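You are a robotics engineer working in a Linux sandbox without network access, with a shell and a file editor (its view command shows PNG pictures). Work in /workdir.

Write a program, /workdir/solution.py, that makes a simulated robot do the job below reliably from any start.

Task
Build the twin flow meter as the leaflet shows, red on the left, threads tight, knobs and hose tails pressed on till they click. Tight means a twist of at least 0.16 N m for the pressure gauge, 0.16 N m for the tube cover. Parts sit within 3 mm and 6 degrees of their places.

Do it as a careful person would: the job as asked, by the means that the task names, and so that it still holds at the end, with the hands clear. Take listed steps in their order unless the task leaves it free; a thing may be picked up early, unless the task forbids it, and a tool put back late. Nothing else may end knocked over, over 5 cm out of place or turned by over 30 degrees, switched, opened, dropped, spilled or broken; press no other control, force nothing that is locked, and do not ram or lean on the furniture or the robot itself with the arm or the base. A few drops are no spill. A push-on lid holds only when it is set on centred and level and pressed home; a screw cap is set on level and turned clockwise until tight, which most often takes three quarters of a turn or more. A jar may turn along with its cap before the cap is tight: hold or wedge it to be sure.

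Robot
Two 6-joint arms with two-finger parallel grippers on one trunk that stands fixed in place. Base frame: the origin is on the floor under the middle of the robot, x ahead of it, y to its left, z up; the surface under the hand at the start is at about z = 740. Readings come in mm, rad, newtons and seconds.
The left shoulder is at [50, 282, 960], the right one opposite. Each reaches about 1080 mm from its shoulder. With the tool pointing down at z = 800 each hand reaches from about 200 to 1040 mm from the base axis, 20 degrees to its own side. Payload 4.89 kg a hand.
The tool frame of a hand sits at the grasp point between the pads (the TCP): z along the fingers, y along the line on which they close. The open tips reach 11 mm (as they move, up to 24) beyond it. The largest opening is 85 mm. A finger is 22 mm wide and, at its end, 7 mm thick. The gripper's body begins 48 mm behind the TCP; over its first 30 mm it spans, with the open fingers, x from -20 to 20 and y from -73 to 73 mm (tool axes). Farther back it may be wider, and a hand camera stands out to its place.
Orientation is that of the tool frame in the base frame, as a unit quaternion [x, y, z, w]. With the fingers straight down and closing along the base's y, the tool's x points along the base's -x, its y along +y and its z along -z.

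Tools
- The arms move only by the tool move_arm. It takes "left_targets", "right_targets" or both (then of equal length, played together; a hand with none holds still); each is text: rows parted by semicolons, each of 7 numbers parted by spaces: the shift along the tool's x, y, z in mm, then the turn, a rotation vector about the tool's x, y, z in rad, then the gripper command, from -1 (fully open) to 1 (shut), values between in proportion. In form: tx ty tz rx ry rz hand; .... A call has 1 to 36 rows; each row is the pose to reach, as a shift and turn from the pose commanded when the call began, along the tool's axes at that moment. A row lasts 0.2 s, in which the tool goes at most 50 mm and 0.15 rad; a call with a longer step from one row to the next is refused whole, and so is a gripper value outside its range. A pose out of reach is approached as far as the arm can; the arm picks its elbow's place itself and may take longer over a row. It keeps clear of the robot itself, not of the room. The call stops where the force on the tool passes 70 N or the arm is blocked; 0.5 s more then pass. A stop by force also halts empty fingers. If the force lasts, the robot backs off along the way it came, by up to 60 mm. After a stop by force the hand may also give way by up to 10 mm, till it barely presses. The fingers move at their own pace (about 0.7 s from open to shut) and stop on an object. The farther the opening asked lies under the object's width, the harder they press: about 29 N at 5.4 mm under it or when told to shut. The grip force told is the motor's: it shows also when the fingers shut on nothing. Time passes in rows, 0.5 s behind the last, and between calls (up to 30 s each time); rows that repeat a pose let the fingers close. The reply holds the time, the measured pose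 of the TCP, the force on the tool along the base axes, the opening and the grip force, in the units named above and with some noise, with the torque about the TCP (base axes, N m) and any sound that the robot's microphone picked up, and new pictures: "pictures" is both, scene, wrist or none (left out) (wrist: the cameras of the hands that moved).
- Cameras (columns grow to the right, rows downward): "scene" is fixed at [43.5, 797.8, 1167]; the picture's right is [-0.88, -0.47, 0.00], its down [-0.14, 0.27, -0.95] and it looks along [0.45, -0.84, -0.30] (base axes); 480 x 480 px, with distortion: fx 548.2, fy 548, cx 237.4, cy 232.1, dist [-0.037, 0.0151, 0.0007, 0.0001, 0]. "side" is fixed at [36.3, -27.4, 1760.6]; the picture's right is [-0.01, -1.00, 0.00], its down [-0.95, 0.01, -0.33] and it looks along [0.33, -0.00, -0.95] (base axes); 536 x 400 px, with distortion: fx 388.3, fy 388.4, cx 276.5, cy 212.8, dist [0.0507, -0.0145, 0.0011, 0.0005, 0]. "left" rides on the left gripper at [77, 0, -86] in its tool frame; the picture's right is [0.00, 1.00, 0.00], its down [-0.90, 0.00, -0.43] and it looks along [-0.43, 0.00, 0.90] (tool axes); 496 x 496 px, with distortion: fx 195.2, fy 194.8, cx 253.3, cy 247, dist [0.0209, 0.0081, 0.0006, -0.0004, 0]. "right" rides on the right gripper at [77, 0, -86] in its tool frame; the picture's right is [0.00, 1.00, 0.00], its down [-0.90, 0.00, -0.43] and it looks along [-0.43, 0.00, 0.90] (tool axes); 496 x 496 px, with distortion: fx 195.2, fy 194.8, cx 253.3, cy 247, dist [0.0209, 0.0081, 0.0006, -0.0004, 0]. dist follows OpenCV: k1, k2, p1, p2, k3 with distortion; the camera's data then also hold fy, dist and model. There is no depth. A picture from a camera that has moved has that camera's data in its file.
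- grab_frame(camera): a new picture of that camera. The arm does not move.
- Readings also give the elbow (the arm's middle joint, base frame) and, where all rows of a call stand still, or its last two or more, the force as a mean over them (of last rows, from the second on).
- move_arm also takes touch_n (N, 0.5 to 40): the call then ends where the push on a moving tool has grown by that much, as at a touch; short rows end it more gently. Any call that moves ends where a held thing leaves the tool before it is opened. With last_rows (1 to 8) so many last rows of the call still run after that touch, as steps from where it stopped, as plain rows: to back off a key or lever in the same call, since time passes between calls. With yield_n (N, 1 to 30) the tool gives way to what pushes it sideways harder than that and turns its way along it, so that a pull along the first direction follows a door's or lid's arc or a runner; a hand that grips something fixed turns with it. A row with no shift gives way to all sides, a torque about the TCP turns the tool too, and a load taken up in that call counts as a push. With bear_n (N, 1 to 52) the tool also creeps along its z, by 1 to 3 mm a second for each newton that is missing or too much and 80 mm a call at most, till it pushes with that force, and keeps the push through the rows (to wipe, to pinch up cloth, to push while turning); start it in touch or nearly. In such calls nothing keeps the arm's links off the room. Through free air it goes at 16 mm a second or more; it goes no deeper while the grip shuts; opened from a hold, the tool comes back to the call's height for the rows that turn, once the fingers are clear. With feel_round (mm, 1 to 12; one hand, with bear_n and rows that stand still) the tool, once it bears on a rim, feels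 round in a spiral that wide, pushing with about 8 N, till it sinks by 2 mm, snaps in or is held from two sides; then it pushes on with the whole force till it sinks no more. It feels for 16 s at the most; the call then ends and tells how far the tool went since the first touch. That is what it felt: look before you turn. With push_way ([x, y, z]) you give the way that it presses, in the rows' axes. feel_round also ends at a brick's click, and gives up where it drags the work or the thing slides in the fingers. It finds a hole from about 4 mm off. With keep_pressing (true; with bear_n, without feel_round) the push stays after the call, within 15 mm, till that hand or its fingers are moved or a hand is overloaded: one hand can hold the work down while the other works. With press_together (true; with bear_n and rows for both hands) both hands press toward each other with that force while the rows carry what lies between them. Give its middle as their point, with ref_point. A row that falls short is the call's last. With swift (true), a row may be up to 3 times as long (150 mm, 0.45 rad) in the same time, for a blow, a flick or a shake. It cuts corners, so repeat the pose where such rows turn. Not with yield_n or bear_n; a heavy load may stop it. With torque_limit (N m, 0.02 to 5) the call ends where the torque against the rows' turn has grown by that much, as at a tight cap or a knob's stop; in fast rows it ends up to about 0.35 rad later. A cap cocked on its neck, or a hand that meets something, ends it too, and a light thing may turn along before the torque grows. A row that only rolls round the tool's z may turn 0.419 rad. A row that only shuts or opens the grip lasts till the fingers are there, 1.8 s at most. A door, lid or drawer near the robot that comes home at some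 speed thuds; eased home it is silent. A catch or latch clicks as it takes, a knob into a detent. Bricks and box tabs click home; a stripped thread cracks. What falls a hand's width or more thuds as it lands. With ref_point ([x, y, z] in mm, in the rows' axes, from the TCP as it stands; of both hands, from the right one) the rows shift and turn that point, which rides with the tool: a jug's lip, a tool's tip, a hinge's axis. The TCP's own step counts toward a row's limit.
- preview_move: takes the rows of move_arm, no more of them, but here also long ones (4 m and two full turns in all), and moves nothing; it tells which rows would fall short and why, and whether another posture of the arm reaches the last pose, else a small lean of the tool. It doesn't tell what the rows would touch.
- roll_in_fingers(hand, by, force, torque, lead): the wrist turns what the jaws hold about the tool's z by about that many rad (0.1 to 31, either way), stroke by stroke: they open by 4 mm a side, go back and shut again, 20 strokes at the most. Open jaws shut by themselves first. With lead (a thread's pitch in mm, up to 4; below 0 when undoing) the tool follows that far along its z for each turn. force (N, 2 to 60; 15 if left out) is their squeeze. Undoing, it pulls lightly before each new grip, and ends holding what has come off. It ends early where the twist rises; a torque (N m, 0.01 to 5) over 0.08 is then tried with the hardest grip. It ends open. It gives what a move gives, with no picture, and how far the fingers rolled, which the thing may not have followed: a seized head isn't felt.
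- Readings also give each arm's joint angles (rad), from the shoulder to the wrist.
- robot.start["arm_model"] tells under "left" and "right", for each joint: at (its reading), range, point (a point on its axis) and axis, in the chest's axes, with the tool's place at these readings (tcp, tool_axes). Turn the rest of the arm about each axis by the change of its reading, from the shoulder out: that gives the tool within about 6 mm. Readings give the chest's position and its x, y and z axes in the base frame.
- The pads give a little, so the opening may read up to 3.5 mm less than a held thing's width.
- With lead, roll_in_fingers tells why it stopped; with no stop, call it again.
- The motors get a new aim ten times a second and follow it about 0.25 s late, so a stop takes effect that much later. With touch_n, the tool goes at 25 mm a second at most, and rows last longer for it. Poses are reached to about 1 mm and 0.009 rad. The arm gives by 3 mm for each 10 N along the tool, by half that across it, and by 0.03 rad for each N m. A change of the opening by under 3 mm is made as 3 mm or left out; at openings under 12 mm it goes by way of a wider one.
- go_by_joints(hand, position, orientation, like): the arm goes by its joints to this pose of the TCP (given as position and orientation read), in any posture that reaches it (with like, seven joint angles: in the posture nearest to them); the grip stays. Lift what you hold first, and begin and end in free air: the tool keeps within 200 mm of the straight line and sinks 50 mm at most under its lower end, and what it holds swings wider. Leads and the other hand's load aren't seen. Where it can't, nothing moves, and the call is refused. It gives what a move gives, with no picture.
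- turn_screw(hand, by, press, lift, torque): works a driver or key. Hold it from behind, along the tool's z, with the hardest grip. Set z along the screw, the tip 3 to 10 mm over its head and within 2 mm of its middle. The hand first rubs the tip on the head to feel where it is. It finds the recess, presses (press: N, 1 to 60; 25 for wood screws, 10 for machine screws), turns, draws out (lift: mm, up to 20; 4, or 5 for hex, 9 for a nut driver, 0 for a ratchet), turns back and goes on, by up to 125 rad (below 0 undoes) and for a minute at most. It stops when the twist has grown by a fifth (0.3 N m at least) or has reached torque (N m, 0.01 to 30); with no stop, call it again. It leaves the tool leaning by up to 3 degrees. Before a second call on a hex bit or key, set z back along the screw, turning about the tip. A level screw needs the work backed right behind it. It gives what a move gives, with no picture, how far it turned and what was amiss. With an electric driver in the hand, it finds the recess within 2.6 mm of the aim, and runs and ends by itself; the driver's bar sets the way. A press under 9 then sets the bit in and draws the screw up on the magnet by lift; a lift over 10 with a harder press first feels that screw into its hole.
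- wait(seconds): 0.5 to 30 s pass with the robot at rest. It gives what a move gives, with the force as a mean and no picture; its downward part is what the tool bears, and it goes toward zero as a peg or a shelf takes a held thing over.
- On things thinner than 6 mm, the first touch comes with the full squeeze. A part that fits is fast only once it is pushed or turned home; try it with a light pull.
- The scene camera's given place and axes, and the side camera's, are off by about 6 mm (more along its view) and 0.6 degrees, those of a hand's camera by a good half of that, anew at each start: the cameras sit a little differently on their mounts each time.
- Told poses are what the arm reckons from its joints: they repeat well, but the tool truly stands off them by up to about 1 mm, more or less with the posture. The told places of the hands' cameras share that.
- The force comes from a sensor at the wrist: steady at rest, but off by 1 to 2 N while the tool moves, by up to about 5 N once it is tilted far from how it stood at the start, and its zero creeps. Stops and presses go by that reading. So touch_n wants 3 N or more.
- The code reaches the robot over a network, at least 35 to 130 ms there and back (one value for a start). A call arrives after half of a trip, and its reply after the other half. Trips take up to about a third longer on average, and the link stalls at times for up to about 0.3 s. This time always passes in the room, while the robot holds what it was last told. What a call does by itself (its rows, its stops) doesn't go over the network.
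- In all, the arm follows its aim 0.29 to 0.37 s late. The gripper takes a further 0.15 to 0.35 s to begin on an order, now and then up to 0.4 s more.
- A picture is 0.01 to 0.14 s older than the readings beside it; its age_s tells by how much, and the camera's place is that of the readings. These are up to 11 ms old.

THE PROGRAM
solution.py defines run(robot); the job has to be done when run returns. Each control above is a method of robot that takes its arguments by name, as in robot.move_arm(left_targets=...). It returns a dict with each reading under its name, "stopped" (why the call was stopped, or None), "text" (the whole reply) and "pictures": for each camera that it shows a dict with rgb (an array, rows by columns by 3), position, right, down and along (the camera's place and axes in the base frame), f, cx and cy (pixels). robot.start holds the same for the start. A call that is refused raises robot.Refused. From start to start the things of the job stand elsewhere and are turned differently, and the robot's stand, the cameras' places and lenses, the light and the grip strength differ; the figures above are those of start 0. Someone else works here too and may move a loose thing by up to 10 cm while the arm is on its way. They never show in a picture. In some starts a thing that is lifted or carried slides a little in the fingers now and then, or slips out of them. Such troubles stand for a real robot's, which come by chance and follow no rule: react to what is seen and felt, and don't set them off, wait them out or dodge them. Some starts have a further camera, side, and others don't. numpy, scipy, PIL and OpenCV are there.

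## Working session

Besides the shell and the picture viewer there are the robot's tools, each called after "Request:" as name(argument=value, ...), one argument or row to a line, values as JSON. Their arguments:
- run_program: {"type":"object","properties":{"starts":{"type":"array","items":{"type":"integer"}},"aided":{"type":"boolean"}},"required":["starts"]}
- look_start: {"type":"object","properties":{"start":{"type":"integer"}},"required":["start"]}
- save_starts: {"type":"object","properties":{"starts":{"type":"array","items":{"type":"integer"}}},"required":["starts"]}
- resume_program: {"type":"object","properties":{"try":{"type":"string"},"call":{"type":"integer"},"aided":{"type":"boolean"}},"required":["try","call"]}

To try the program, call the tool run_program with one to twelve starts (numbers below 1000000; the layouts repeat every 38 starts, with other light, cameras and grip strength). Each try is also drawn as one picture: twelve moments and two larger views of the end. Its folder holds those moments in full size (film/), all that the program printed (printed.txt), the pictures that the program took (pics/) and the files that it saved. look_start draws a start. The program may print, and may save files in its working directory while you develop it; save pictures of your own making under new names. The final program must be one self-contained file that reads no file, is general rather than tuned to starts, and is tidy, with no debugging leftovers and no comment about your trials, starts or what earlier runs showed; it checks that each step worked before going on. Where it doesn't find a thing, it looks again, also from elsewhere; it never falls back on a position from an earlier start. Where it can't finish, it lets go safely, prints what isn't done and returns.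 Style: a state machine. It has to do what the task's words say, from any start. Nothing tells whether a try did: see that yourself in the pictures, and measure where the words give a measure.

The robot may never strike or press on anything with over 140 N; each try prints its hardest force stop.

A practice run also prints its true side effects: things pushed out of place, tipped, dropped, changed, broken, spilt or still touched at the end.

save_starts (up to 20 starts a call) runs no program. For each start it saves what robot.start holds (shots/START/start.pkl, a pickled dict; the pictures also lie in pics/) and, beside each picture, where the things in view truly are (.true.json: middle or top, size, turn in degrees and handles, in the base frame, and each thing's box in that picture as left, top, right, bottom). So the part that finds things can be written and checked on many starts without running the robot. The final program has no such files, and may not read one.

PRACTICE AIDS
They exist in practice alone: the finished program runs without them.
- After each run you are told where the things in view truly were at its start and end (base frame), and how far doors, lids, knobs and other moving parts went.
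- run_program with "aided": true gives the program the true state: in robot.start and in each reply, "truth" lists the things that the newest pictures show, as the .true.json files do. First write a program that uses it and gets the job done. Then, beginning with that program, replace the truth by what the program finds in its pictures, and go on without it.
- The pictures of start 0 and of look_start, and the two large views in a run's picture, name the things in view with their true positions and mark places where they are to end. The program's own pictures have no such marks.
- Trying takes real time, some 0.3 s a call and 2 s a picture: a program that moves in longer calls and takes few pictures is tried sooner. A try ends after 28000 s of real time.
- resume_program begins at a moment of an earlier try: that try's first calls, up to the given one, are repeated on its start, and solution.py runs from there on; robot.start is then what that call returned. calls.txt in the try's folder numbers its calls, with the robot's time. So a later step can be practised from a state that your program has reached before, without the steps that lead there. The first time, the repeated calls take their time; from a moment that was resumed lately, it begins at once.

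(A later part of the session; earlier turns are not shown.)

```bash
cd /workdir; ls; ls dev src; wc -l src/*.py; cat dev/try.sh dev/build.sh dev/trace.py
```

```text
Context 6: uint8 views, no slipped_load, blockers (obstacles), withdraw, peer() close look for lying filter. dev/surveys.py survey(run), dev/t_seat.py. Neighbours' things are the same in all layouts; clutter map finds them.
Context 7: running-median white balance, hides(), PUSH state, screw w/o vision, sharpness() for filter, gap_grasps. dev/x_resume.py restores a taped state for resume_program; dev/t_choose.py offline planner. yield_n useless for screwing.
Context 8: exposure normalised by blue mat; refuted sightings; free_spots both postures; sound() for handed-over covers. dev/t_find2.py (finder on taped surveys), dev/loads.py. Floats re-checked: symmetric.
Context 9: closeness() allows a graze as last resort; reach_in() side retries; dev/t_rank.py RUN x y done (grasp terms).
dev
pics
runs
shots
solution.py
src
start0
dev:
__pycache__
ba.py
ba0.pkl
ba1.pkl
ba2.py
ba3.py
base.py
blk.py
build.sh
collect.py
data.py
ed.py
geo.py
layouts.py
lg.sh
loads.py
main.py
mo.py
moves.py
replay.py
snap.py
strays.py
surveys.py
t_cal.py
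t_check.py
t_choose.py
t_close.py
t_clutter.py
t_find.py
t_find2.py
t_load.py
t_near.py
t_plan.py
t_poses.py
t_rank.py
t_seat.py
t_sense.py
t_track.py
t_why.py
tape.py
trace.py
try.sh
vis.py
vw.py
x_drop.py
x_look.py
x_peer.py
x_port.py
x_resume.py
x_yield.py

src:
a_geometry.py
b_kit.py
c_arms.py
d_views.py
e_parts.py
f_bench.py
g_grasps.py
h_job.py
   117 src/a_geometry.py
   181 src/b_kit.py
   250 src/c_arms.py
   250 src/d_views.py
   189 src/e_parts.py
   243 src/f_bench.py
   231 src/g_grasps.py
   625 src/h_job.py
  2086 total
#!/bin/bash
# solution.py = program + tracer (+ optional extra file)
cd /workdir && bash dev/build.sh && cat dev/main.py dev/trace.py $1 > solution.py && python3 -c "import solution" && wc -l dev/main.py
#!/bin/bash
cd /workdir && cat src/[a-z]_*.py > dev/main.py && python3 -c "import ast;ast.parse(open('dev/main.py').read())"


# ---- development tracer (not part of the final file)
import pickle as _pickle, time as _time, traceback as _tb
_NAMES={'pressure gauge':GAUGE,'tube cover':COVER,'red valve knob':RED_KNOB,'green valve knob':GREEN_KNOB,'flow tube':TUBE,'hose tail':TAIL,'sintered filter':FILTER,'red float':RED_FLOAT,'green float':GREEN_FLOAT}
def _r(v,n=1): return np.round(np.asarray(v,float),n).tolist()
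def _pp(p): return p and (p.kind.name,p.foot.copy(),p.axis.copy(),float(p.quality))
def _snap(j,state):
    b=j.bench
    return dict(state=state,step=len(STEPS)-len(j.steps),hands={h.name:(h.mount.copy(),_pp(h.load)) for h in j.arms.hands},block=b and block_state(b.block),mat=b and tuple(b.mat),
        loose=b and [_pp(p) for p in b.loose],part=_pp(j.part),entered=j.progress.entered,fastened=j.progress.fastened)
class _Spy:
    def __init__(s,robot):
        s.robot=robot; s.start=robot.start; s.Refused=robot.Refused; s.log=open('log.txt','w',buffering=1); s.tape=open('tape.pkl','wb'); s.n=0; s.t=0; s.truth=[]; s.shots=0; s.state=None
        s.keep('start',{},robot.start)
    def say(s,*a): print(*a,file=s.log)
    def keep(s,name,kw,r):
        r=dict(r); j=s.__dict__.get('job')
        if name=='grab_frame' and j: r['snap']=_snap(j,s.state)
        r['pictures']={k:dict(p,rgb=cv2.imencode('.png',p['rgb'][:376])[1]) for k,p in (r.get('pictures') or {}).items() if name!='start'}
        _pickle.dump((name,kw,r),s.tape); s.tape.flush()
    def __getattr__(s,name):
        def call(**kw):
            s.n+=1
            try: r=getattr(s.robot,name)(**kw)
            except s.Refused as e: s.say('    REFUSED',name,e); s.keep(name,kw,{'refused':str(e)}); raise
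            s.keep(name,kw,r); s.t=r.get('time_s',s.t)
            if name=='grab_frame': s.truth=r.get('truth',[]); s.shots+=1
            if name=='preview_move' and 'fall short' in r['text']: s.say('    #%d preview:'%s.n,r['text'][r['text'].index('fall short')-15:][:200].replace('\n',' '))
            if name=='move_arm':
                o={k:v for k,v in kw.items() if 'targets' not in k and k not in('swift','push_way')}
                notes=[l[:110] for l in r['text'].splitlines() if l.startswith(('heard','stopped')) or 'went since' in l or 'out of reach' in l]
                notes=[l.replace('the force on the tool changed by as much as was asked','touch').split('; the comm')[0] for l in notes]
                for h in ('left','right'):
                    if h+'_targets' in kw:
                        s.say('    #%d %.1f %s%d %s w%.1f F%s Tz%.2f'%(s.n,s.t,h[0],kw[h+'_targets'].count(';')+1,_r(r[h+'_position']),r[h+'_width'],_r(r[h+'_contact_force'],0),r[h+'_wrist_torque'][2]),o or '',*notes)
            return r
        return call
    def err(s,p):
        T=[t for t in s.truth if _NAMES.get(t['name']) is p.kind]
        if not T: return 'no truth'
        t=min(T,key=lambda t:norm(p.middle-t['centre'])); return 'err%s lean %.0f/%s'%(_r(p.middle-t['centre']),p.lean,t['tilt'])
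def _wrap(obj,name,after):
    f=getattr(obj,name)
    def g(*a,**k):
        r=f(*a,**k); after(r,*a); return r
    setattr(obj,name,g)
def run(robot):
    global is_seated,sharpness
    spy=_Spy(robot); job=Job(spy); spy.job=job; say=spy.say; depth=[0]
    def traced(state,f):
        def g():
            if depth[0]: return f()
            say('%s %s #%d t%.0f pic%d %s'%(state.name,job.step if job.steps else '',spy.n,spy.t,spy.shots,job.hand.name if job.hand else '')); depth[0]=1; spy.state=state.name
            try: return f()
            except Trouble as e: say('  TROUBLE',e); raise
            except Exception: say(_tb.format_exc()); raise
            finally: depth[0]=0
        return g
    def grasp(g): return g and '%s c%.0f tilt%.0f w%.0f+%.0f'%(g.purpose.name,g.cost,degrees_between(g.pose.axes[:,2],-UP),g.width,g.gap-g.width)
    _wrap(job,'map',lambda r:say('  block',_r(block_state(job.bench.block)),'found',[(p.kind.name,_r(p.middle-job.middle,0),round(p.lean),round(float(p.quality),2)) for p in job.bench.loose]))
    _wrap(job,'choose',lambda r:job.steps and say('  chose',job.hand.name,grasp(job.grasp),_r(job.part.middle-job.middle,0)))
    _wrap(job,'inspect',lambda r:say('  seen q%.2f'%job.part.quality,spy.err(job.part),grasp(job.grasp)))
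    _wrap(job,'locate_block',lambda r,v:say('  block',_r(block_state(job.bench.block)[[0,1,3]]),'q%.2f'%fit_edges([v],block_outline,block_state(job.bench.block),(.01,)*4,(1.5,)).quality))
    _wrap(job,'locate_block',lambda r,v:job.hand.load and spy.state=='SEAT' and say('  load',spy.err(job.hand.load.carried_to(job.hand.pose))))
    old=sharpness
    def sharpness(part,view):
        r=old(part,view); say('  sharp %.3f'%r); return r
    old2=is_seated
    def is_seated(step,block,view):
        r=old2(step,block,view); say('  seated',r,spy.err(step.part(step.home).carried_to(block))); return r
    for st in State:
        if st is not State.DONE: setattr(job,st.name.lower(),traced(st,getattr(job,st.name.lower())))
    if 'SETUP' in globals(): SETUP(job)
    job.run(); say('END t%.0f'%spy.t,'left to do',len(job.steps))
```

```bash
cd /workdir; cat src/h_job.py | head -420
```

```text
# --------------------------------------------------------------------------
# The job
# --------------------------------------------------------------------------

TABLE_HEIGHT = 740.0
OVERVIEWS = [(430, 0, 1050), (560, 0, 1050), (430, 150, 1000), (430, -150, 1000)]
SURVEYS = [((45, 195), (180, 60, -60, -180)), ((15, 105, 180), (130, 20, -90, -200)), ((70, 160), (220, 110, 0, -140))]
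MOST_TROUBLES = 10       # for one step
EASY_GRASP = 70.0        # cost above which it may pay to clear the way first
TOUCH = 4.0
PRESSES = (26.0, 36.0)
TIGHT = 0.25             # N m
THREAD_LEAD = 0.21       # mm for each rad
LEAST_TURN = 14.0        # before which a thread cannot be home


class State(Enum):
    FIND_BLOCK = auto()
    SURVEY = auto()
    CALIBRATE = auto()
    MAP = auto()
    CHOOSE = auto()
    INSPECT = auto()
    PICK = auto()
    HAND_OVER = auto()
    SET_DOWN = auto()
    SEAT = auto()
    PRESS = auto()
    SCREW = auto()
    RELEASE = auto()
    CHECK = auto()
    PUSH = auto()
    REGRASP = auto()
    RECOVER = auto()
    GIVE_UP = auto()
    FINISH = auto()
    DONE = auto()


AFTER_PICK = {Purpose.SEAT: State.SEAT, Purpose.PASS_ON: State.HAND_OVER, Purpose.MOVE: State.SET_DOWN}
AFTER_SEAT = {Fastening.PRESS: State.PRESS, Fastening.SCREW: State.SCREW,
              Fastening.STAND: State.RELEASE, Fastening.DROP: State.RELEASE}


class Offer(NamedTuple):
    cost: float
    part: Part
    hand: Hand


@dataclass
class Progress:
    """How the present step stands."""
    troubles: int = 0
    cleared: int = 0         # parts that were taken out of the way
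    misses: int = 0          # of the seat, with the present grasp
    shunned: tuple = ()      # hands and orientations that failed
    entered: bool = False
    fastened: bool = False
    clicks: int = 0
    turned: float = 0


class Job:
    """The state machine. Each state is the method of its name, which gives the next state or raises Trouble."""

    def __init__(self, robot):
        self.arms = Arms(robot)
        self.steps = list(STEPS)
        self.progress = Progress()
        self.bench = self.middle = self.hand = self.part = self.grasp = None
        self.views, self.surveys, self.lost = [], 0, True

    @property
    def step(self):
        return self.steps[0]

    def run(self):
        state = State.FIND_BLOCK
        while state is not State.DONE:
            try:
                state = getattr(self, state.name.lower())()
            except Trouble as trouble:
                print(f"{state.name.lower()}: {trouble}")
                self.progress.troubles += 1
                self.lost |= isinstance(trouble, Lost)
                if state in (State.INSPECT, State.PICK) and self.grasp:
                    self.shun(self.hand, self.grasp)
                if state in (State.GIVE_UP, State.FINISH):
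                    state = State.FINISH if state is State.GIVE_UP else State.DONE
                else:
                    state = State.RECOVER if self.progress.troubles <= MOST_TROUBLES else State.GIVE_UP
        print("Not done: " + ", ".join(map(str, self.steps)) if self.steps else "The flow meter is built.")

    # ---- getting about

    def floor(self):
        return self.bench.transit_floor() if self.bench else TABLE_HEIGHT + MAT_HEIGHT + TALLEST_NEIGHBOUR + 20

    def send(self, goals, gap=None):
        self.arms.travel({hand: self.arms.route(hand, goal, self.floor(), gap) for hand, goal in goals.items()})

    def look_with_both(self, place):
        hands = sorted(self.arms.hands, key=lambda hand: hand.pose.place[1] * hand.side)
        self.send({hand: Pose(place + 150 * hand.side * LEFT, downward()) for hand in hands},
                  None if self.carrier() else FULLY_OPEN)
        return [self.arms.look(hand) for hand in hands]

    def carrier(self):
        return next((hand for hand in self.arms.hands if hand.load), None)

    def parks(self, idle, place):
        """Where an idle hand may wait while the other one works at a place: out to the side, or far ahead."""
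        aside = np.array([self.middle[0] + 130, 600 * idle.side, 1000])
        ahead = np.array([min(self.middle[0] + 290, 620), 246 * idle.side, 1074])
        near_base = norm((place * idle.mirror - ARM_BASE)[:2]) < 340
        return [aside] * (not near_base) + [ahead] * bool(near_base or norm((place - ahead)[:2]) > 280)

    def make_way(self, hand, place):
        idle = self.arms.other(hand)
        parks = self.parks(idle, place)
        if all(norm(park - idle.pose.place) > 20 for park in parks):
            if all(norm(park - parks[0]) > 0 for park in self.parks(idle, hand.pose.place)):
                between = np.array([self.middle[0], 60 * hand.side, max(hand.pose.place[2], self.floor() + 40)])
                self.send({hand: hand.rolled(between, hand.pose.axes[:, 2], hand.roll(hand.pose))})
            self.send({idle: Pose(parks[0], downward())})

    def bring(self, goal, gap=None):
        """Brings the working hand to a pose: straight if that is close by, else over the top of everything."""
        hand = self.hand
        if norm(goal.place - hand.pose.place) < 15 and angle_between(goal.axes, hand.pose.axes) < 0.3:
            self.arms.glide(hand, goal, gap)
        else:
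            self.make_way(hand, goal.place)
            self.send({hand: goal}, gap)

    def reachable(self, hand, *poses):
        """Whether the robot says that the hand can get to the first pose and on to the others."""
        path = self.arms.route(hand, poses[0], self.floor()) + [(pose, hand.gap) for pose in poses[1:]]
        return not self.arms.falls_short(hand, path)

    def rise(self, hand, distance=25):
        self.arms.glide(hand, hand.pose.shifted(UP * distance), step=12)

    def withdraw(self, hand):
        """Takes a hand slowly out from between things: an empty one backward first, and then straight up."""
        backed = hand.pose.backed(40)
        if not hand.load and hand.reaches(backed.shifted(UP * 60)) and backed.place[2] < self.floor() + 200:
            self.arms.glide(hand, backed, step=12)
        if (lift := self.floor() + hand.hang(hand.pose.axes) - hand.pose.place[2]) > 0:
            self.rise(hand, lift)

    # ---- getting to know the bench

    def find_block(self):
        height = self.bench.block.place[2] if self.bench else TABLE_HEIGHT + MAT_HEIGHT + BLOCK_HEIGHT
        for place in OVERVIEWS:
            self.views = self.look_with_both(np.array(place, float))
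            fit = max((search_block(view, height) for view in self.views), key=lambda fit: fit.quality)
            if fit.quality > 0.55:
                if self.bench:
                    self.bench.block = block_pose(np.array([*fit.state[:2], height, fit.state[3]]))
                else:
                    self.middle = np.array([*fit.state[:2], height])
                return self.carry_on() if self.carrier() or self.progress.entered else State.SURVEY
        raise Trouble("the block is not to be seen")

    def survey(self):
        xs, ys = SURVEYS[self.surveys % len(SURVEYS)]
        self.surveys += 1
        for row, x in enumerate(xs):
            for y in ys[::(-1) ** row]:
                place = self.middle + (x, y, 160)
                if all(hand.reaches(Pose(place + 150 * hand.side * LEFT, downward())) for hand in self.arms.hands):
                    self.views += self.look_with_both(place)
        return State.MAP if self.bench else State.CALIBRATE

    def calibrate(self):
        """Each hand looks at the block from two sides and touches its top, which fixes its camera's place."""
        states = []
        for hand in self.arms.hands:
            self.hand, pair = hand, []
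            for degrees in (180 - 150 * hand.side, 180):
                self.bring(Pose(self.middle + (-10, 0, 105), downward(degrees)))
                pair.append(self.arms.look(hand))
            self.views += pair
            views = [view for view in self.views if view.hand is hand]
            fit = calibrate(hand, views, guess_mount(hand, pair, self.middle[2]), 10)
            if fit.quality < 0.7:
                raise Trouble("the views of the block disagree")
            above = Pose(block_pose(fit.state).to_base((*FLAT_SPOT, tip_length(0) + 18)), downward())
            self.arms.glide(hand, above, gap=0, step=20)
            if not self.arms.glide(hand, above.shifted(-UP * 34), step=4, touch_n=TOUCH):
                raise Trouble("the block's top was not felt")
            fit.state[2] = hand.pose.place[2] - tip_length(0)
            self.rise(hand)
            states.append(calibrate(hand, views, fit.state, 0.01).state)
        if norm(states[0] - states[1]) > 4.5:
            raise Trouble("the hands disagree on the block's place")
        block = block_pose(np.mean(states, axis=0))
        self.bench = Bench(block, find_mat(self.views, block))
        self.middle = self.bench.mat.to_base((-40, 0, BLOCK_HEIGHT))
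        return State.MAP

    def map(self):
        self.bench.find_parts(self.views, [step.kind for step in self.steps])
        self.bench.map_clutter(self.views)
        self.lost = False
        return State.CHOOSE

    def locate_block(self, view):
        """Brings the block's pose up to date from a close view."""
        start, height = block_state(self.bench.block), self.bench.block.place[2]
        fit = fit_edges([view], block_outline, start, (3, 3, 0.01, 2), (5, 3, 2, 1.5))
        if fit.quality < 0.7:
            starts = start + lattice((-8, 0, 8), (-8, 0, 8), [0]).reshape(-1, 3) @ np.eye(3, 4)
            starts = [*starts, [*search_block(view, height).state[:2], height, start[3]]]
            wide = max((fit_edges([view], block_outline, start, (8, 8, 0.01, 8), (10, 7, 5, 3, 2, 1.5)) for start in starts),
                       key=lambda fit: fit.quality)
            fit = wide if wide.quality > max(fit.quality + 0.1, 0.65) else fit
        if fit.quality < 0.5:
            raise Lost("the block is not where it was")
        self.bench.block = block_pose(fit.state)

    # ---- fetching a part

    def free_grasps(self, bench, hand, part):
        for grasp in itertools.islice(ranked_grasps(bench, hand, part), 400):
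            if not any(hand is other and angle_between(grasp.pose.axes, axes) < 0.2
                       for other, axes in self.progress.shunned):
                yield grasp

    def shun(self, hand, grasp):
        self.progress.shunned += ((hand, grasp.pose.axes),)

    def plan(self, hand, part):
        """The best grasp that the arm can get to, if there is one."""
        for grasp in itertools.islice(self.free_grasps(self.bench, hand, part), 15):
            self.make_way(hand, grasp.pose.place)
            if self.reachable(hand, grasp.pose.backed(grasp.standoff), grasp.pose):
                return grasp
            self.shun(hand, grasp)
        return None

    def offers(self, bench, parts):
        """What it costs each hand to take each of these parts, the cheapest first."""
        offers = []
        for part, hand in itertools.product(parts, self.arms.hands):
            if grasp := next(self.free_grasps(bench, hand, part), None):
                across = max(-part.middle[1] * hand.side, 0)
                offers.append(Offer(grasp.cost + 0.03 * across + 2 * (hand is not self.hand), part, hand))
        return sorted(offers, key=lambda offer: offer.cost)

    def obstacles(self, parts, cost):
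        """Offers for the loose part whose removal would ease the taking of these parts most, if that pays."""
        best, least = [], cost - 15
        for other in self.bench.loose:
            if near := [part for part in parts if other not in parts and other.distance(part.middle) < 100]:
                eased, offers = self.offers(self.bench.without(other), near), self.offers(self.bench, [other])
                if eased and offers and (total := eased[0].cost + 0.3 * offers[0].cost) < least:
                    best, least = offers, total
        return best

    def choose(self):
        """Settles on the part, the hand and the grasp for the next step, or on a part to be cleared away first."""
        if not self.steps:
            return State.FINISH
        if self.lost:
            return State.FIND_BLOCK
        parts = [part for part in self.bench.loose if part.kind is self.step.kind]
        offers = self.offers(self.bench, parts)
        cost = offers[0].cost if offers else math.inf
        if cost > EASY_GRASP and self.progress.cleared < 3:
            offers = self.obstacles(parts, cost) + offers
        for _, part, hand in offers:
            if grasp := self.plan(hand, part):
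                self.part, self.hand, self.grasp = part, hand, grasp
                return State.INSPECT
        self.progress.shunned = ()
        raise Lost(f"found no {self.step.kind.name} that can be taken")

    def inspect(self):
        """Looks at the part from both sides and from just above the grasp."""
        hand, grasp, fresh = self.hand, self.grasp, []
        axes = frame(-UP, grasp.pose.axes[:, 0])
        above = np.array([*self.part.middle[:2], self.floor() + 25])
        solids = self.bench.solids(above)
        lookouts = [Pose(above + axes @ offset, axes) for offset in
                    ((-25, 70, 0), (-25, -70, 0), (-80, 0, 0), (30, 40, 0), (30, -40, 0), (-30, 0, 0))]
        for pose in lookouts:
            if (len(fresh) < 2 and arm_strain(hand, pose) < math.inf
                    and crowding(solids, pose.to_base(hand_points(round(grasp.gap)))) < 3 and self.reachable(hand, pose)):
                self.send({hand: pose}, grasp.gap)
                fresh.append(self.arms.look(hand))
        part = self.part
        if not fresh or quality_of(fit_part(part, fresh), fresh) > 0.7 * part.kind.least_quality:
            self.send({hand: grasp.pose.backed(grasp.standoff)}, grasp.gap)
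            self.part = self.bench.look_closer(part, fresh + [self.arms.look(hand)])
        if self.part in (part, None):
            self.bench.refute(part)
            raise Lost(f"the {part.kind.name} is not where it was")
        self.grasp = self.plan(hand, self.part)
        if self.grasp and self.grasp.purpose is Purpose.PASS_ON and self.part.kind is FILTER:
            self.peer()
            self.grasp = self.plan(hand, self.part)
        return State.PICK if self.grasp else State.CHOOSE

    def peer(self):
        """Takes very close looks at a lying filter, whose foot is told from its top only by a chamfer."""
        evidence = 0
        for pose in itertools.islice(peering_poses(self.bench, self.hand, self.part.middle), 6):
            if abs(evidence) < 0.06 and self.reachable(self.hand, pose):
                self.bring(pose, 0)
                view = self.arms.look(self.hand)
                seen = fit_part(self.part, [view], (3, 3, 1), (1, 10))
                evidence += sharpness(seen, view) - sharpness(seen.flipped(), view)
        if evidence < 0:
            self.part.turn_round()

    def close_on(self, part, width):
        """Shuts the fingers, and makes sure that they hold something of that width."""
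        hand = self.hand
        self.arms.grip(hand, 0)
        if not -4 < hand.width - width < 3:
            self.arms.grip(hand, width + 10)
            raise Lost(f"the fingers did not shut on the {part.kind.name}")
        load = part.held_in(hand.pose)
        if abs(load.axis[1]) < 0.7:
            axis = unit(load.axis * [1, 0, 1])
            load = Part(part.kind, load.middle * [1, 0, 1] - axis * part.kind.length / 2, axis)
        hand.load = load
        self.progress.misses = 0

    def holds(self, hand):
        return hand.load is not None and hand.width > 3

    def reach_in(self, grasp):
        """Brings the open fingers round the part; if they catch on an edge near the end, it tries to either side."""
        hand, solids, standoff = self.hand, self.bench.solids(grasp.pose.place), grasp.standoff
        beside = [grasp.pose.shifted(aside * grasp.pose.axes[:, 0]) for aside in (1.5, -1.5)]
        beside.sort(key=lambda pose: crowding(solids, pose.to_base(hand_points(round(grasp.gap)))))
        for pose in [grasp.pose] + beside:
            self.bring(pose.backed(standoff), grasp.gap)
            self.arms.glide(hand, pose, step=5, touch_n=TOUCH)
            short = norm(hand.pose.place - pose.place)
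            if short < 2.5:
                return
            if short > 12 or grasp.purpose is not Purpose.MOVE:
                break
            standoff = short + 6
        raise Trouble("the fingers met something on the way in")

    def pick(self):
        hand, grasp = self.hand, self.grasp
        self.reach_in(grasp)
        self.close_on(grasp.part, grasp.width)
        self.bench.loose.remove(self.part)
        self.rise(hand, 30)
        if not self.holds(hand):
            raise Lost(f"the {self.part.kind.name} slipped away")
        self.progress.shunned = ()
        if self.part.kind is not self.step.kind:
            self.progress.cleared += 1
            return State.SET_DOWN
        return AFTER_PICK[grasp.purpose]

    def hand_over(self):
        """Holds the part out with its top toward the other hand, which takes it from that end."""
        giver, taker = self.hand, self.arms.other(self.hand)
        down, toward = unit(-giver.side * LEFT - UP), unit(-giver.side * LEFT + UP)
        meeting = np.array([np.clip(self.middle[0] + 60, 420, 500), 0, self.floor() + 60])
        self.send({giver: Pose(meeting, frame(toward, down) @ frame(giver.load.axis, UP).T)})
        if not self.holds(giver):
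            raise Lost(f"the {giver.load.kind.name} slipped away")
        part, kind = giver.load.carried_to(giver.pose), giver.load.kind
        for tips in np.arange(kind.end_grip, kind.length - 5, 0.5):
            width = 2 * kind.radii(np.arange(tips, kind.length)).max()
            pose = Pose(part.at(tips + tip_length(width)), frame(-part.axis, -AHEAD))
            points = np.vstack([pose.to_base(hand_points(round(gap))) for gap in (width, width + 14)])
            if hand_distance(giver.pose, giver.width, points).min() > 2:
                break
        else:
            return State.SET_DOWN
        self.hand = taker
        self.send({taker: pose.backed(90)}, width + 14)
        self.arms.glide(taker, pose.backed(kind.length - tips + 6), step=25)
        if self.arms.glide(taker, pose, step=4, touch_n=TOUCH):
            if norm(taker.pose.place - pose.place) > 3.5:
                raise Trouble("the hands met on the way in")
            self.arms.glide(taker, taker.pose.backed(1))
        self.close_on(part, width)
        self.arms.grip(giver, giver.width + 12)
        giver.load = None
        self.arms.glide(giver, giver.pose.backed(70), step=20)
        return State.SEAT

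    def hover(self, targets, clearance):
        """Brings the load to some way above the best target that the arm can get to."""
        hand = self.hand
        for pose in itertools.islice(ranked_placements(self.bench, hand, targets), 15):
            self.make_way(hand, pose.place)
            if self.reachable(hand, pose.shifted(UP * clearance), pose):
                self.bring(pose.shifted(UP * clearance))
                if not self.holds(hand):
                    raise Lost(f"the {hand.load.kind.name} slipped away")
                return pose
        raise Trouble(f"found no way to put the {hand.load.kind.name} down")

    def set_down(self):
        """Puts the load on a free spot of the mat, from where it can be taken in a better way."""
        hand = self.hand
        pose = self.hover(free_spots(self.bench, hand, self.part.middle), 15)
        self.arms.glide(hand, pose.shifted(-UP * 5), step=3, touch_n=TOUCH)
        self.bench.loose.append(hand.load.carried_to(pose))
        self.let_go(hand)
        return State.CHOOSE

    def let_go(self, hand):
        self.arms.grip(hand, hand.width + 12)
        hand.load = None
```

```bash
cd /workdir; sed -n 420,640p src/h_job.py
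```

```text
        hand.load = None
        self.rise(hand, 35)

    # ---- mounting a part

    def hover_over(self, x, y, lowest, height):
        foot = self.bench.block.to_base((x, y, lowest))
        self.hover([(0, foot, frame(UP, heading(degrees))) for degrees in range(0, 360, 15)], height - lowest)

    def foot_height(self):
        return self.bench.block.to_local(self.hand.pose.to_base(self.hand.load.foot))[2]

    def move_foot(self, point, **options):
        """Stands the load upright with its foot at a point of the block's frame."""
        hand = self.hand
        axes = turn(np.cross(hand.pose.axes @ hand.load.axis, UP)) @ hand.pose.axes
        return self.arms.glide(hand, Pose(self.bench.block.to_base(point) - axes @ hand.load.foot, axes), **options)

    def sound(self):
        """Stands the load on the block's top for a moment, which tells how far it sticks out."""
        hand = self.hand
        self.hover_over(*FLAT_SPOT, 0, 15)
        if not self.move_foot((*FLAT_SPOT, -12), step=3, touch_n=TOUCH):
            raise Trouble("the block's top was not felt")
        hand.load.foot = hand.load.foot - self.foot_height() * hand.pose.axes[2]

    def seat(self):
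        """Lowers the load into its seat, feeling round for the way in if it lands on the rim."""
        hand, step, progress = self.hand, self.step, self.progress
        if progress.misses or (step.kind is COVER and self.grasp.purpose is Purpose.PASS_ON):
            self.sound()
        self.hover_over(step.x, step.y, step.entered, step.approach)
        progress.misses += 1
        self.locate_block(self.arms.look(hand))
        progress.clicks = self.arms.clicks
        if step.approach > step.rim + 20:
            self.move_foot((step.x, step.y, step.approach - 5))
            self.move_foot((step.x, step.y, step.rim + 10), step=5, touch_n=TOUCH)
            self.locate_block(self.arms.look(hand))
        aim = np.array([step.x, step.y, 0]) + 1.3 * (progress.misses > 2) * heading(140 * progress.misses)
        self.move_foot(aim + UP * (step.rim + 5))
        depth, halfway = step.entered - 3 * (step.fastening is not Fastening.DROP), (step.rim + step.entered) / 2
        self.move_foot(aim + UP * depth, step=2.5, touch_n=TOUCH)
        if halfway < self.foot_height() < step.rim + 4 and step.rim < 50:
            self.move_foot(aim + UP * depth, step=2, touch_n=2 * TOUCH)
            if self.foot_height() > halfway:
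                self.arms.play({hand: [(hand.pose, 0)] * 2}, bear_n=8, feel_round=4, push_way=list(-hand.pose.axes[2]))
        if not self.holds(hand):
            raise Lost(f"the {step} slipped away")
        if self.foot_height() > halfway:
            raise Trouble(f"the {step} did not go in")
        progress.entered, progress.turned = True, 0
        self.bench.mounted.append(step.part(step.home))
        astray = norm(self.bench.block.to_local(hand.pose.to_base(hand.load.foot))[:2] - (step.x, step.y)) > 2
        if step.fastening is Fastening.SCREW and (astray or degrees_between(hand.pose.axes[:, 2], -UP) > 3):
            return State.RELEASE
        progress.fastened = step.fastening in (Fastening.STAND, Fastening.DROP)
        return AFTER_SEAT[step.fastening]

    def press(self):
        for force in PRESSES:
            if self.arms.clicks == self.progress.clicks:
                self.arms.glide(self.hand, self.hand.pose.shifted(-UP * 28), step=2, touch_n=force)
        self.progress.fastened = self.arms.clicks > self.progress.clicks
        return State.RELEASE

    def push(self):
        """Feels with shut fingers whether a part that gave no click is home, and pushes on its top if not."""
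        hand, step, clicks = self.hand, self.step, self.arms.clicks
        home = hand.rolled(self.bench.block.to_base((step.x, step.y, step.home + step.kind.length + tip_length(0))), -UP, 0)
        self.bring(home.backed(25), 0)
        if self.arms.glide(hand, home.shifted(-UP * 4), step=3, touch_n=TOUCH):
            if hand.pose.place[2] > home.place[2] + 2:
                self.arms.glide(hand, hand.pose.shifted(-UP * 28), step=2, touch_n=PRESSES[-1])
                self.progress.fastened = self.arms.clicks > clicks
            else:
                self.progress.fastened = True
        self.rise(hand)
        return State.CHECK

    def over_thread(self):
        """The step's part where its thread has it, the pose that holds it with the wrist wound back, and its width."""
        step, kind = self.step, self.step.kind
        part = step.part(max(step.entered - THREAD_LEAD * self.progress.turned, step.home)).carried_to(self.bench.block)
        width = 2 * kind.radii(np.arange(kind.end_grip, kind.length)).max()
        place = part.at(kind.end_grip + tip_length(width))
        return part, self.hand.rolled(place, -UP, (ROLL_LIMIT - 0.05) * self.hand.side), width

    def regrasp(self):
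        """Brings the open fingers down round a part that stands in its thread."""
        _, pose, width = self.over_thread()
        self.bring(pose.backed(self.step.kind.length - self.step.kind.end_grip + 12), width + 12)
        if self.arms.glide(self.hand, pose, step=5, touch_n=TOUCH):
            raise Trouble("the fingers met something on the way in")
        return State.SCREW

    def screw(self):
        """One stroke of the wrist; where the twist rises, it goes on in small steps till the part is tight."""
        hand, progress = self.hand, self.progress
        if progress.turned > 3 * LEAST_TURN:
            progress.turned = LEAST_TURN
            raise Trouble(f"the {self.step} does not get tight")
        part, pose, width = self.over_thread()
        if hand.gap == 0:
            self.arms.grip(hand, hand.width + 10)
        self.arms.swing(hand, pose, hand.gap)
        rest_force, rest_twist = hand.force, hand.torque[2]
        self.close_on(part, width)
        progress.turned += hand.turn_in_store()
        resisted = self.arms.twist(hand, hand.turn_in_store(), THREAD_LEAD, torque_limit=0.1)
        while resisted and not (strained := norm((hand.force - rest_force)[:2]) > 9) and hand.turn_in_store() > 0.1:
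            if (twist := hand.torque[2] - rest_twist) >= TIGHT:
                progress.turned -= hand.turn_in_store()
                if progress.turned < LEAST_TURN:
                    self.arms.twist(hand, -min(1.5, 2 * ROLL_LIMIT - hand.turn_in_store()))
                    raise Trouble(f"the {self.step} jams in its thread")
                progress.fastened = True
                return State.RELEASE
            self.arms.twist(hand, 0.05 if twist > 0.15 else 0.1)
        progress.turned -= hand.turn_in_store()
        return State.RELEASE if resisted and strained else State.SCREW

    def release(self):
        self.let_go(self.hand)
        return State.CHECK

    def look_at_seat(self, roll):
        """A view from aslant, or from straight above if the part is dropped into a bore."""
        hand, step = self.hand, self.step
        seat = self.bench.block.to_base((step.x, step.y, max(step.entered + step.kind.length, 62) + 40))
        pose = hand.rolled(seat, -UP, roll)
        if step.fastening is Fastening.DROP:
            pose = pose.shifted(-CAMERA_PLACE[0] * pose.axes[:, 0])
        if norm((hand.pose.place - seat)[:2]) > 100:
            self.bring(pose, FULLY_OPEN)
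        else:
            self.arms.swing(hand, pose, FULLY_OPEN)
        view = self.arms.look(hand)
        self.locate_block(view)
        return view

    def check(self):
        """Looks whether the part is in its seat, from a second side if need be, and whether it is home."""
        step, progress = self.step, self.progress
        first = np.clip(self.hand.roll(self.hand.pose), -2, 2)
        for roll in (first, first - math.copysign(1.8, first)):
            view = self.look_at_seat(roll)
            if is_seated(step, self.bench.block, view):
                break
        else:
            progress.entered = progress.fastened = False
            self.bench.mounted.pop()
            raise Lost(f"the {step} is not in its seat")
        if not progress.fastened:
            progress.troubles += 1
            if progress.troubles > MOST_TROUBLES:
                return State.GIVE_UP
            return State.PUSH if step.fastening is Fastening.PRESS else State.REGRASP
        self.steps.pop(0)
        self.progress = Progress()
        return State.CHOOSE

    # ---- trouble, and the end

    def carry_on(self):
        """The state that follows from where the step's part is: in its seat, in a hand or on the bench."""
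        if self.progress.entered:
            return State.CHECK
        if not self.carrier():
            return State.CHOOSE
        self.hand = self.carrier()
        load = self.hand.load
        fits = load.kind is self.step.kind and degrees_between(load.axis, -UP) < load.kind.most_lean + 1
        return State.SEAT if fits and self.progress.misses < 5 else State.SET_DOWN

    def recover(self):
        """Opens fingers that hold nothing or a seated part, gets the working hand clear, and goes on."""
        self.arms.wait(1)
        for hand in self.arms.hands:
            if self.progress.entered or not self.holds(hand):
                hand.load = None
                if hand.gap == 0:
                    self.arms.grip(hand, hand.width + 12)
        if self.hand:
            self.withdraw(self.hand)
        return State.FIND_BLOCK if self.lost else self.carry_on()

    def give_up(self):
        for hand in self.arms.hands:
            if self.holds(hand):
                self.hand = hand
                if self.progress.entered:
                    self.let_go(hand)
                else:
                    self.set_down()
        return State.FINISH

    def finish(self):
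        """Takes both hands away."""
        for hand in self.arms.hands if self.middle is not None else ():
            self.send({hand: Pose(np.array([self.middle[0] + 130, 450 * hand.side, 1020]), downward())})
        return State.DONE


def run(robot):
    Job(robot).run()
```

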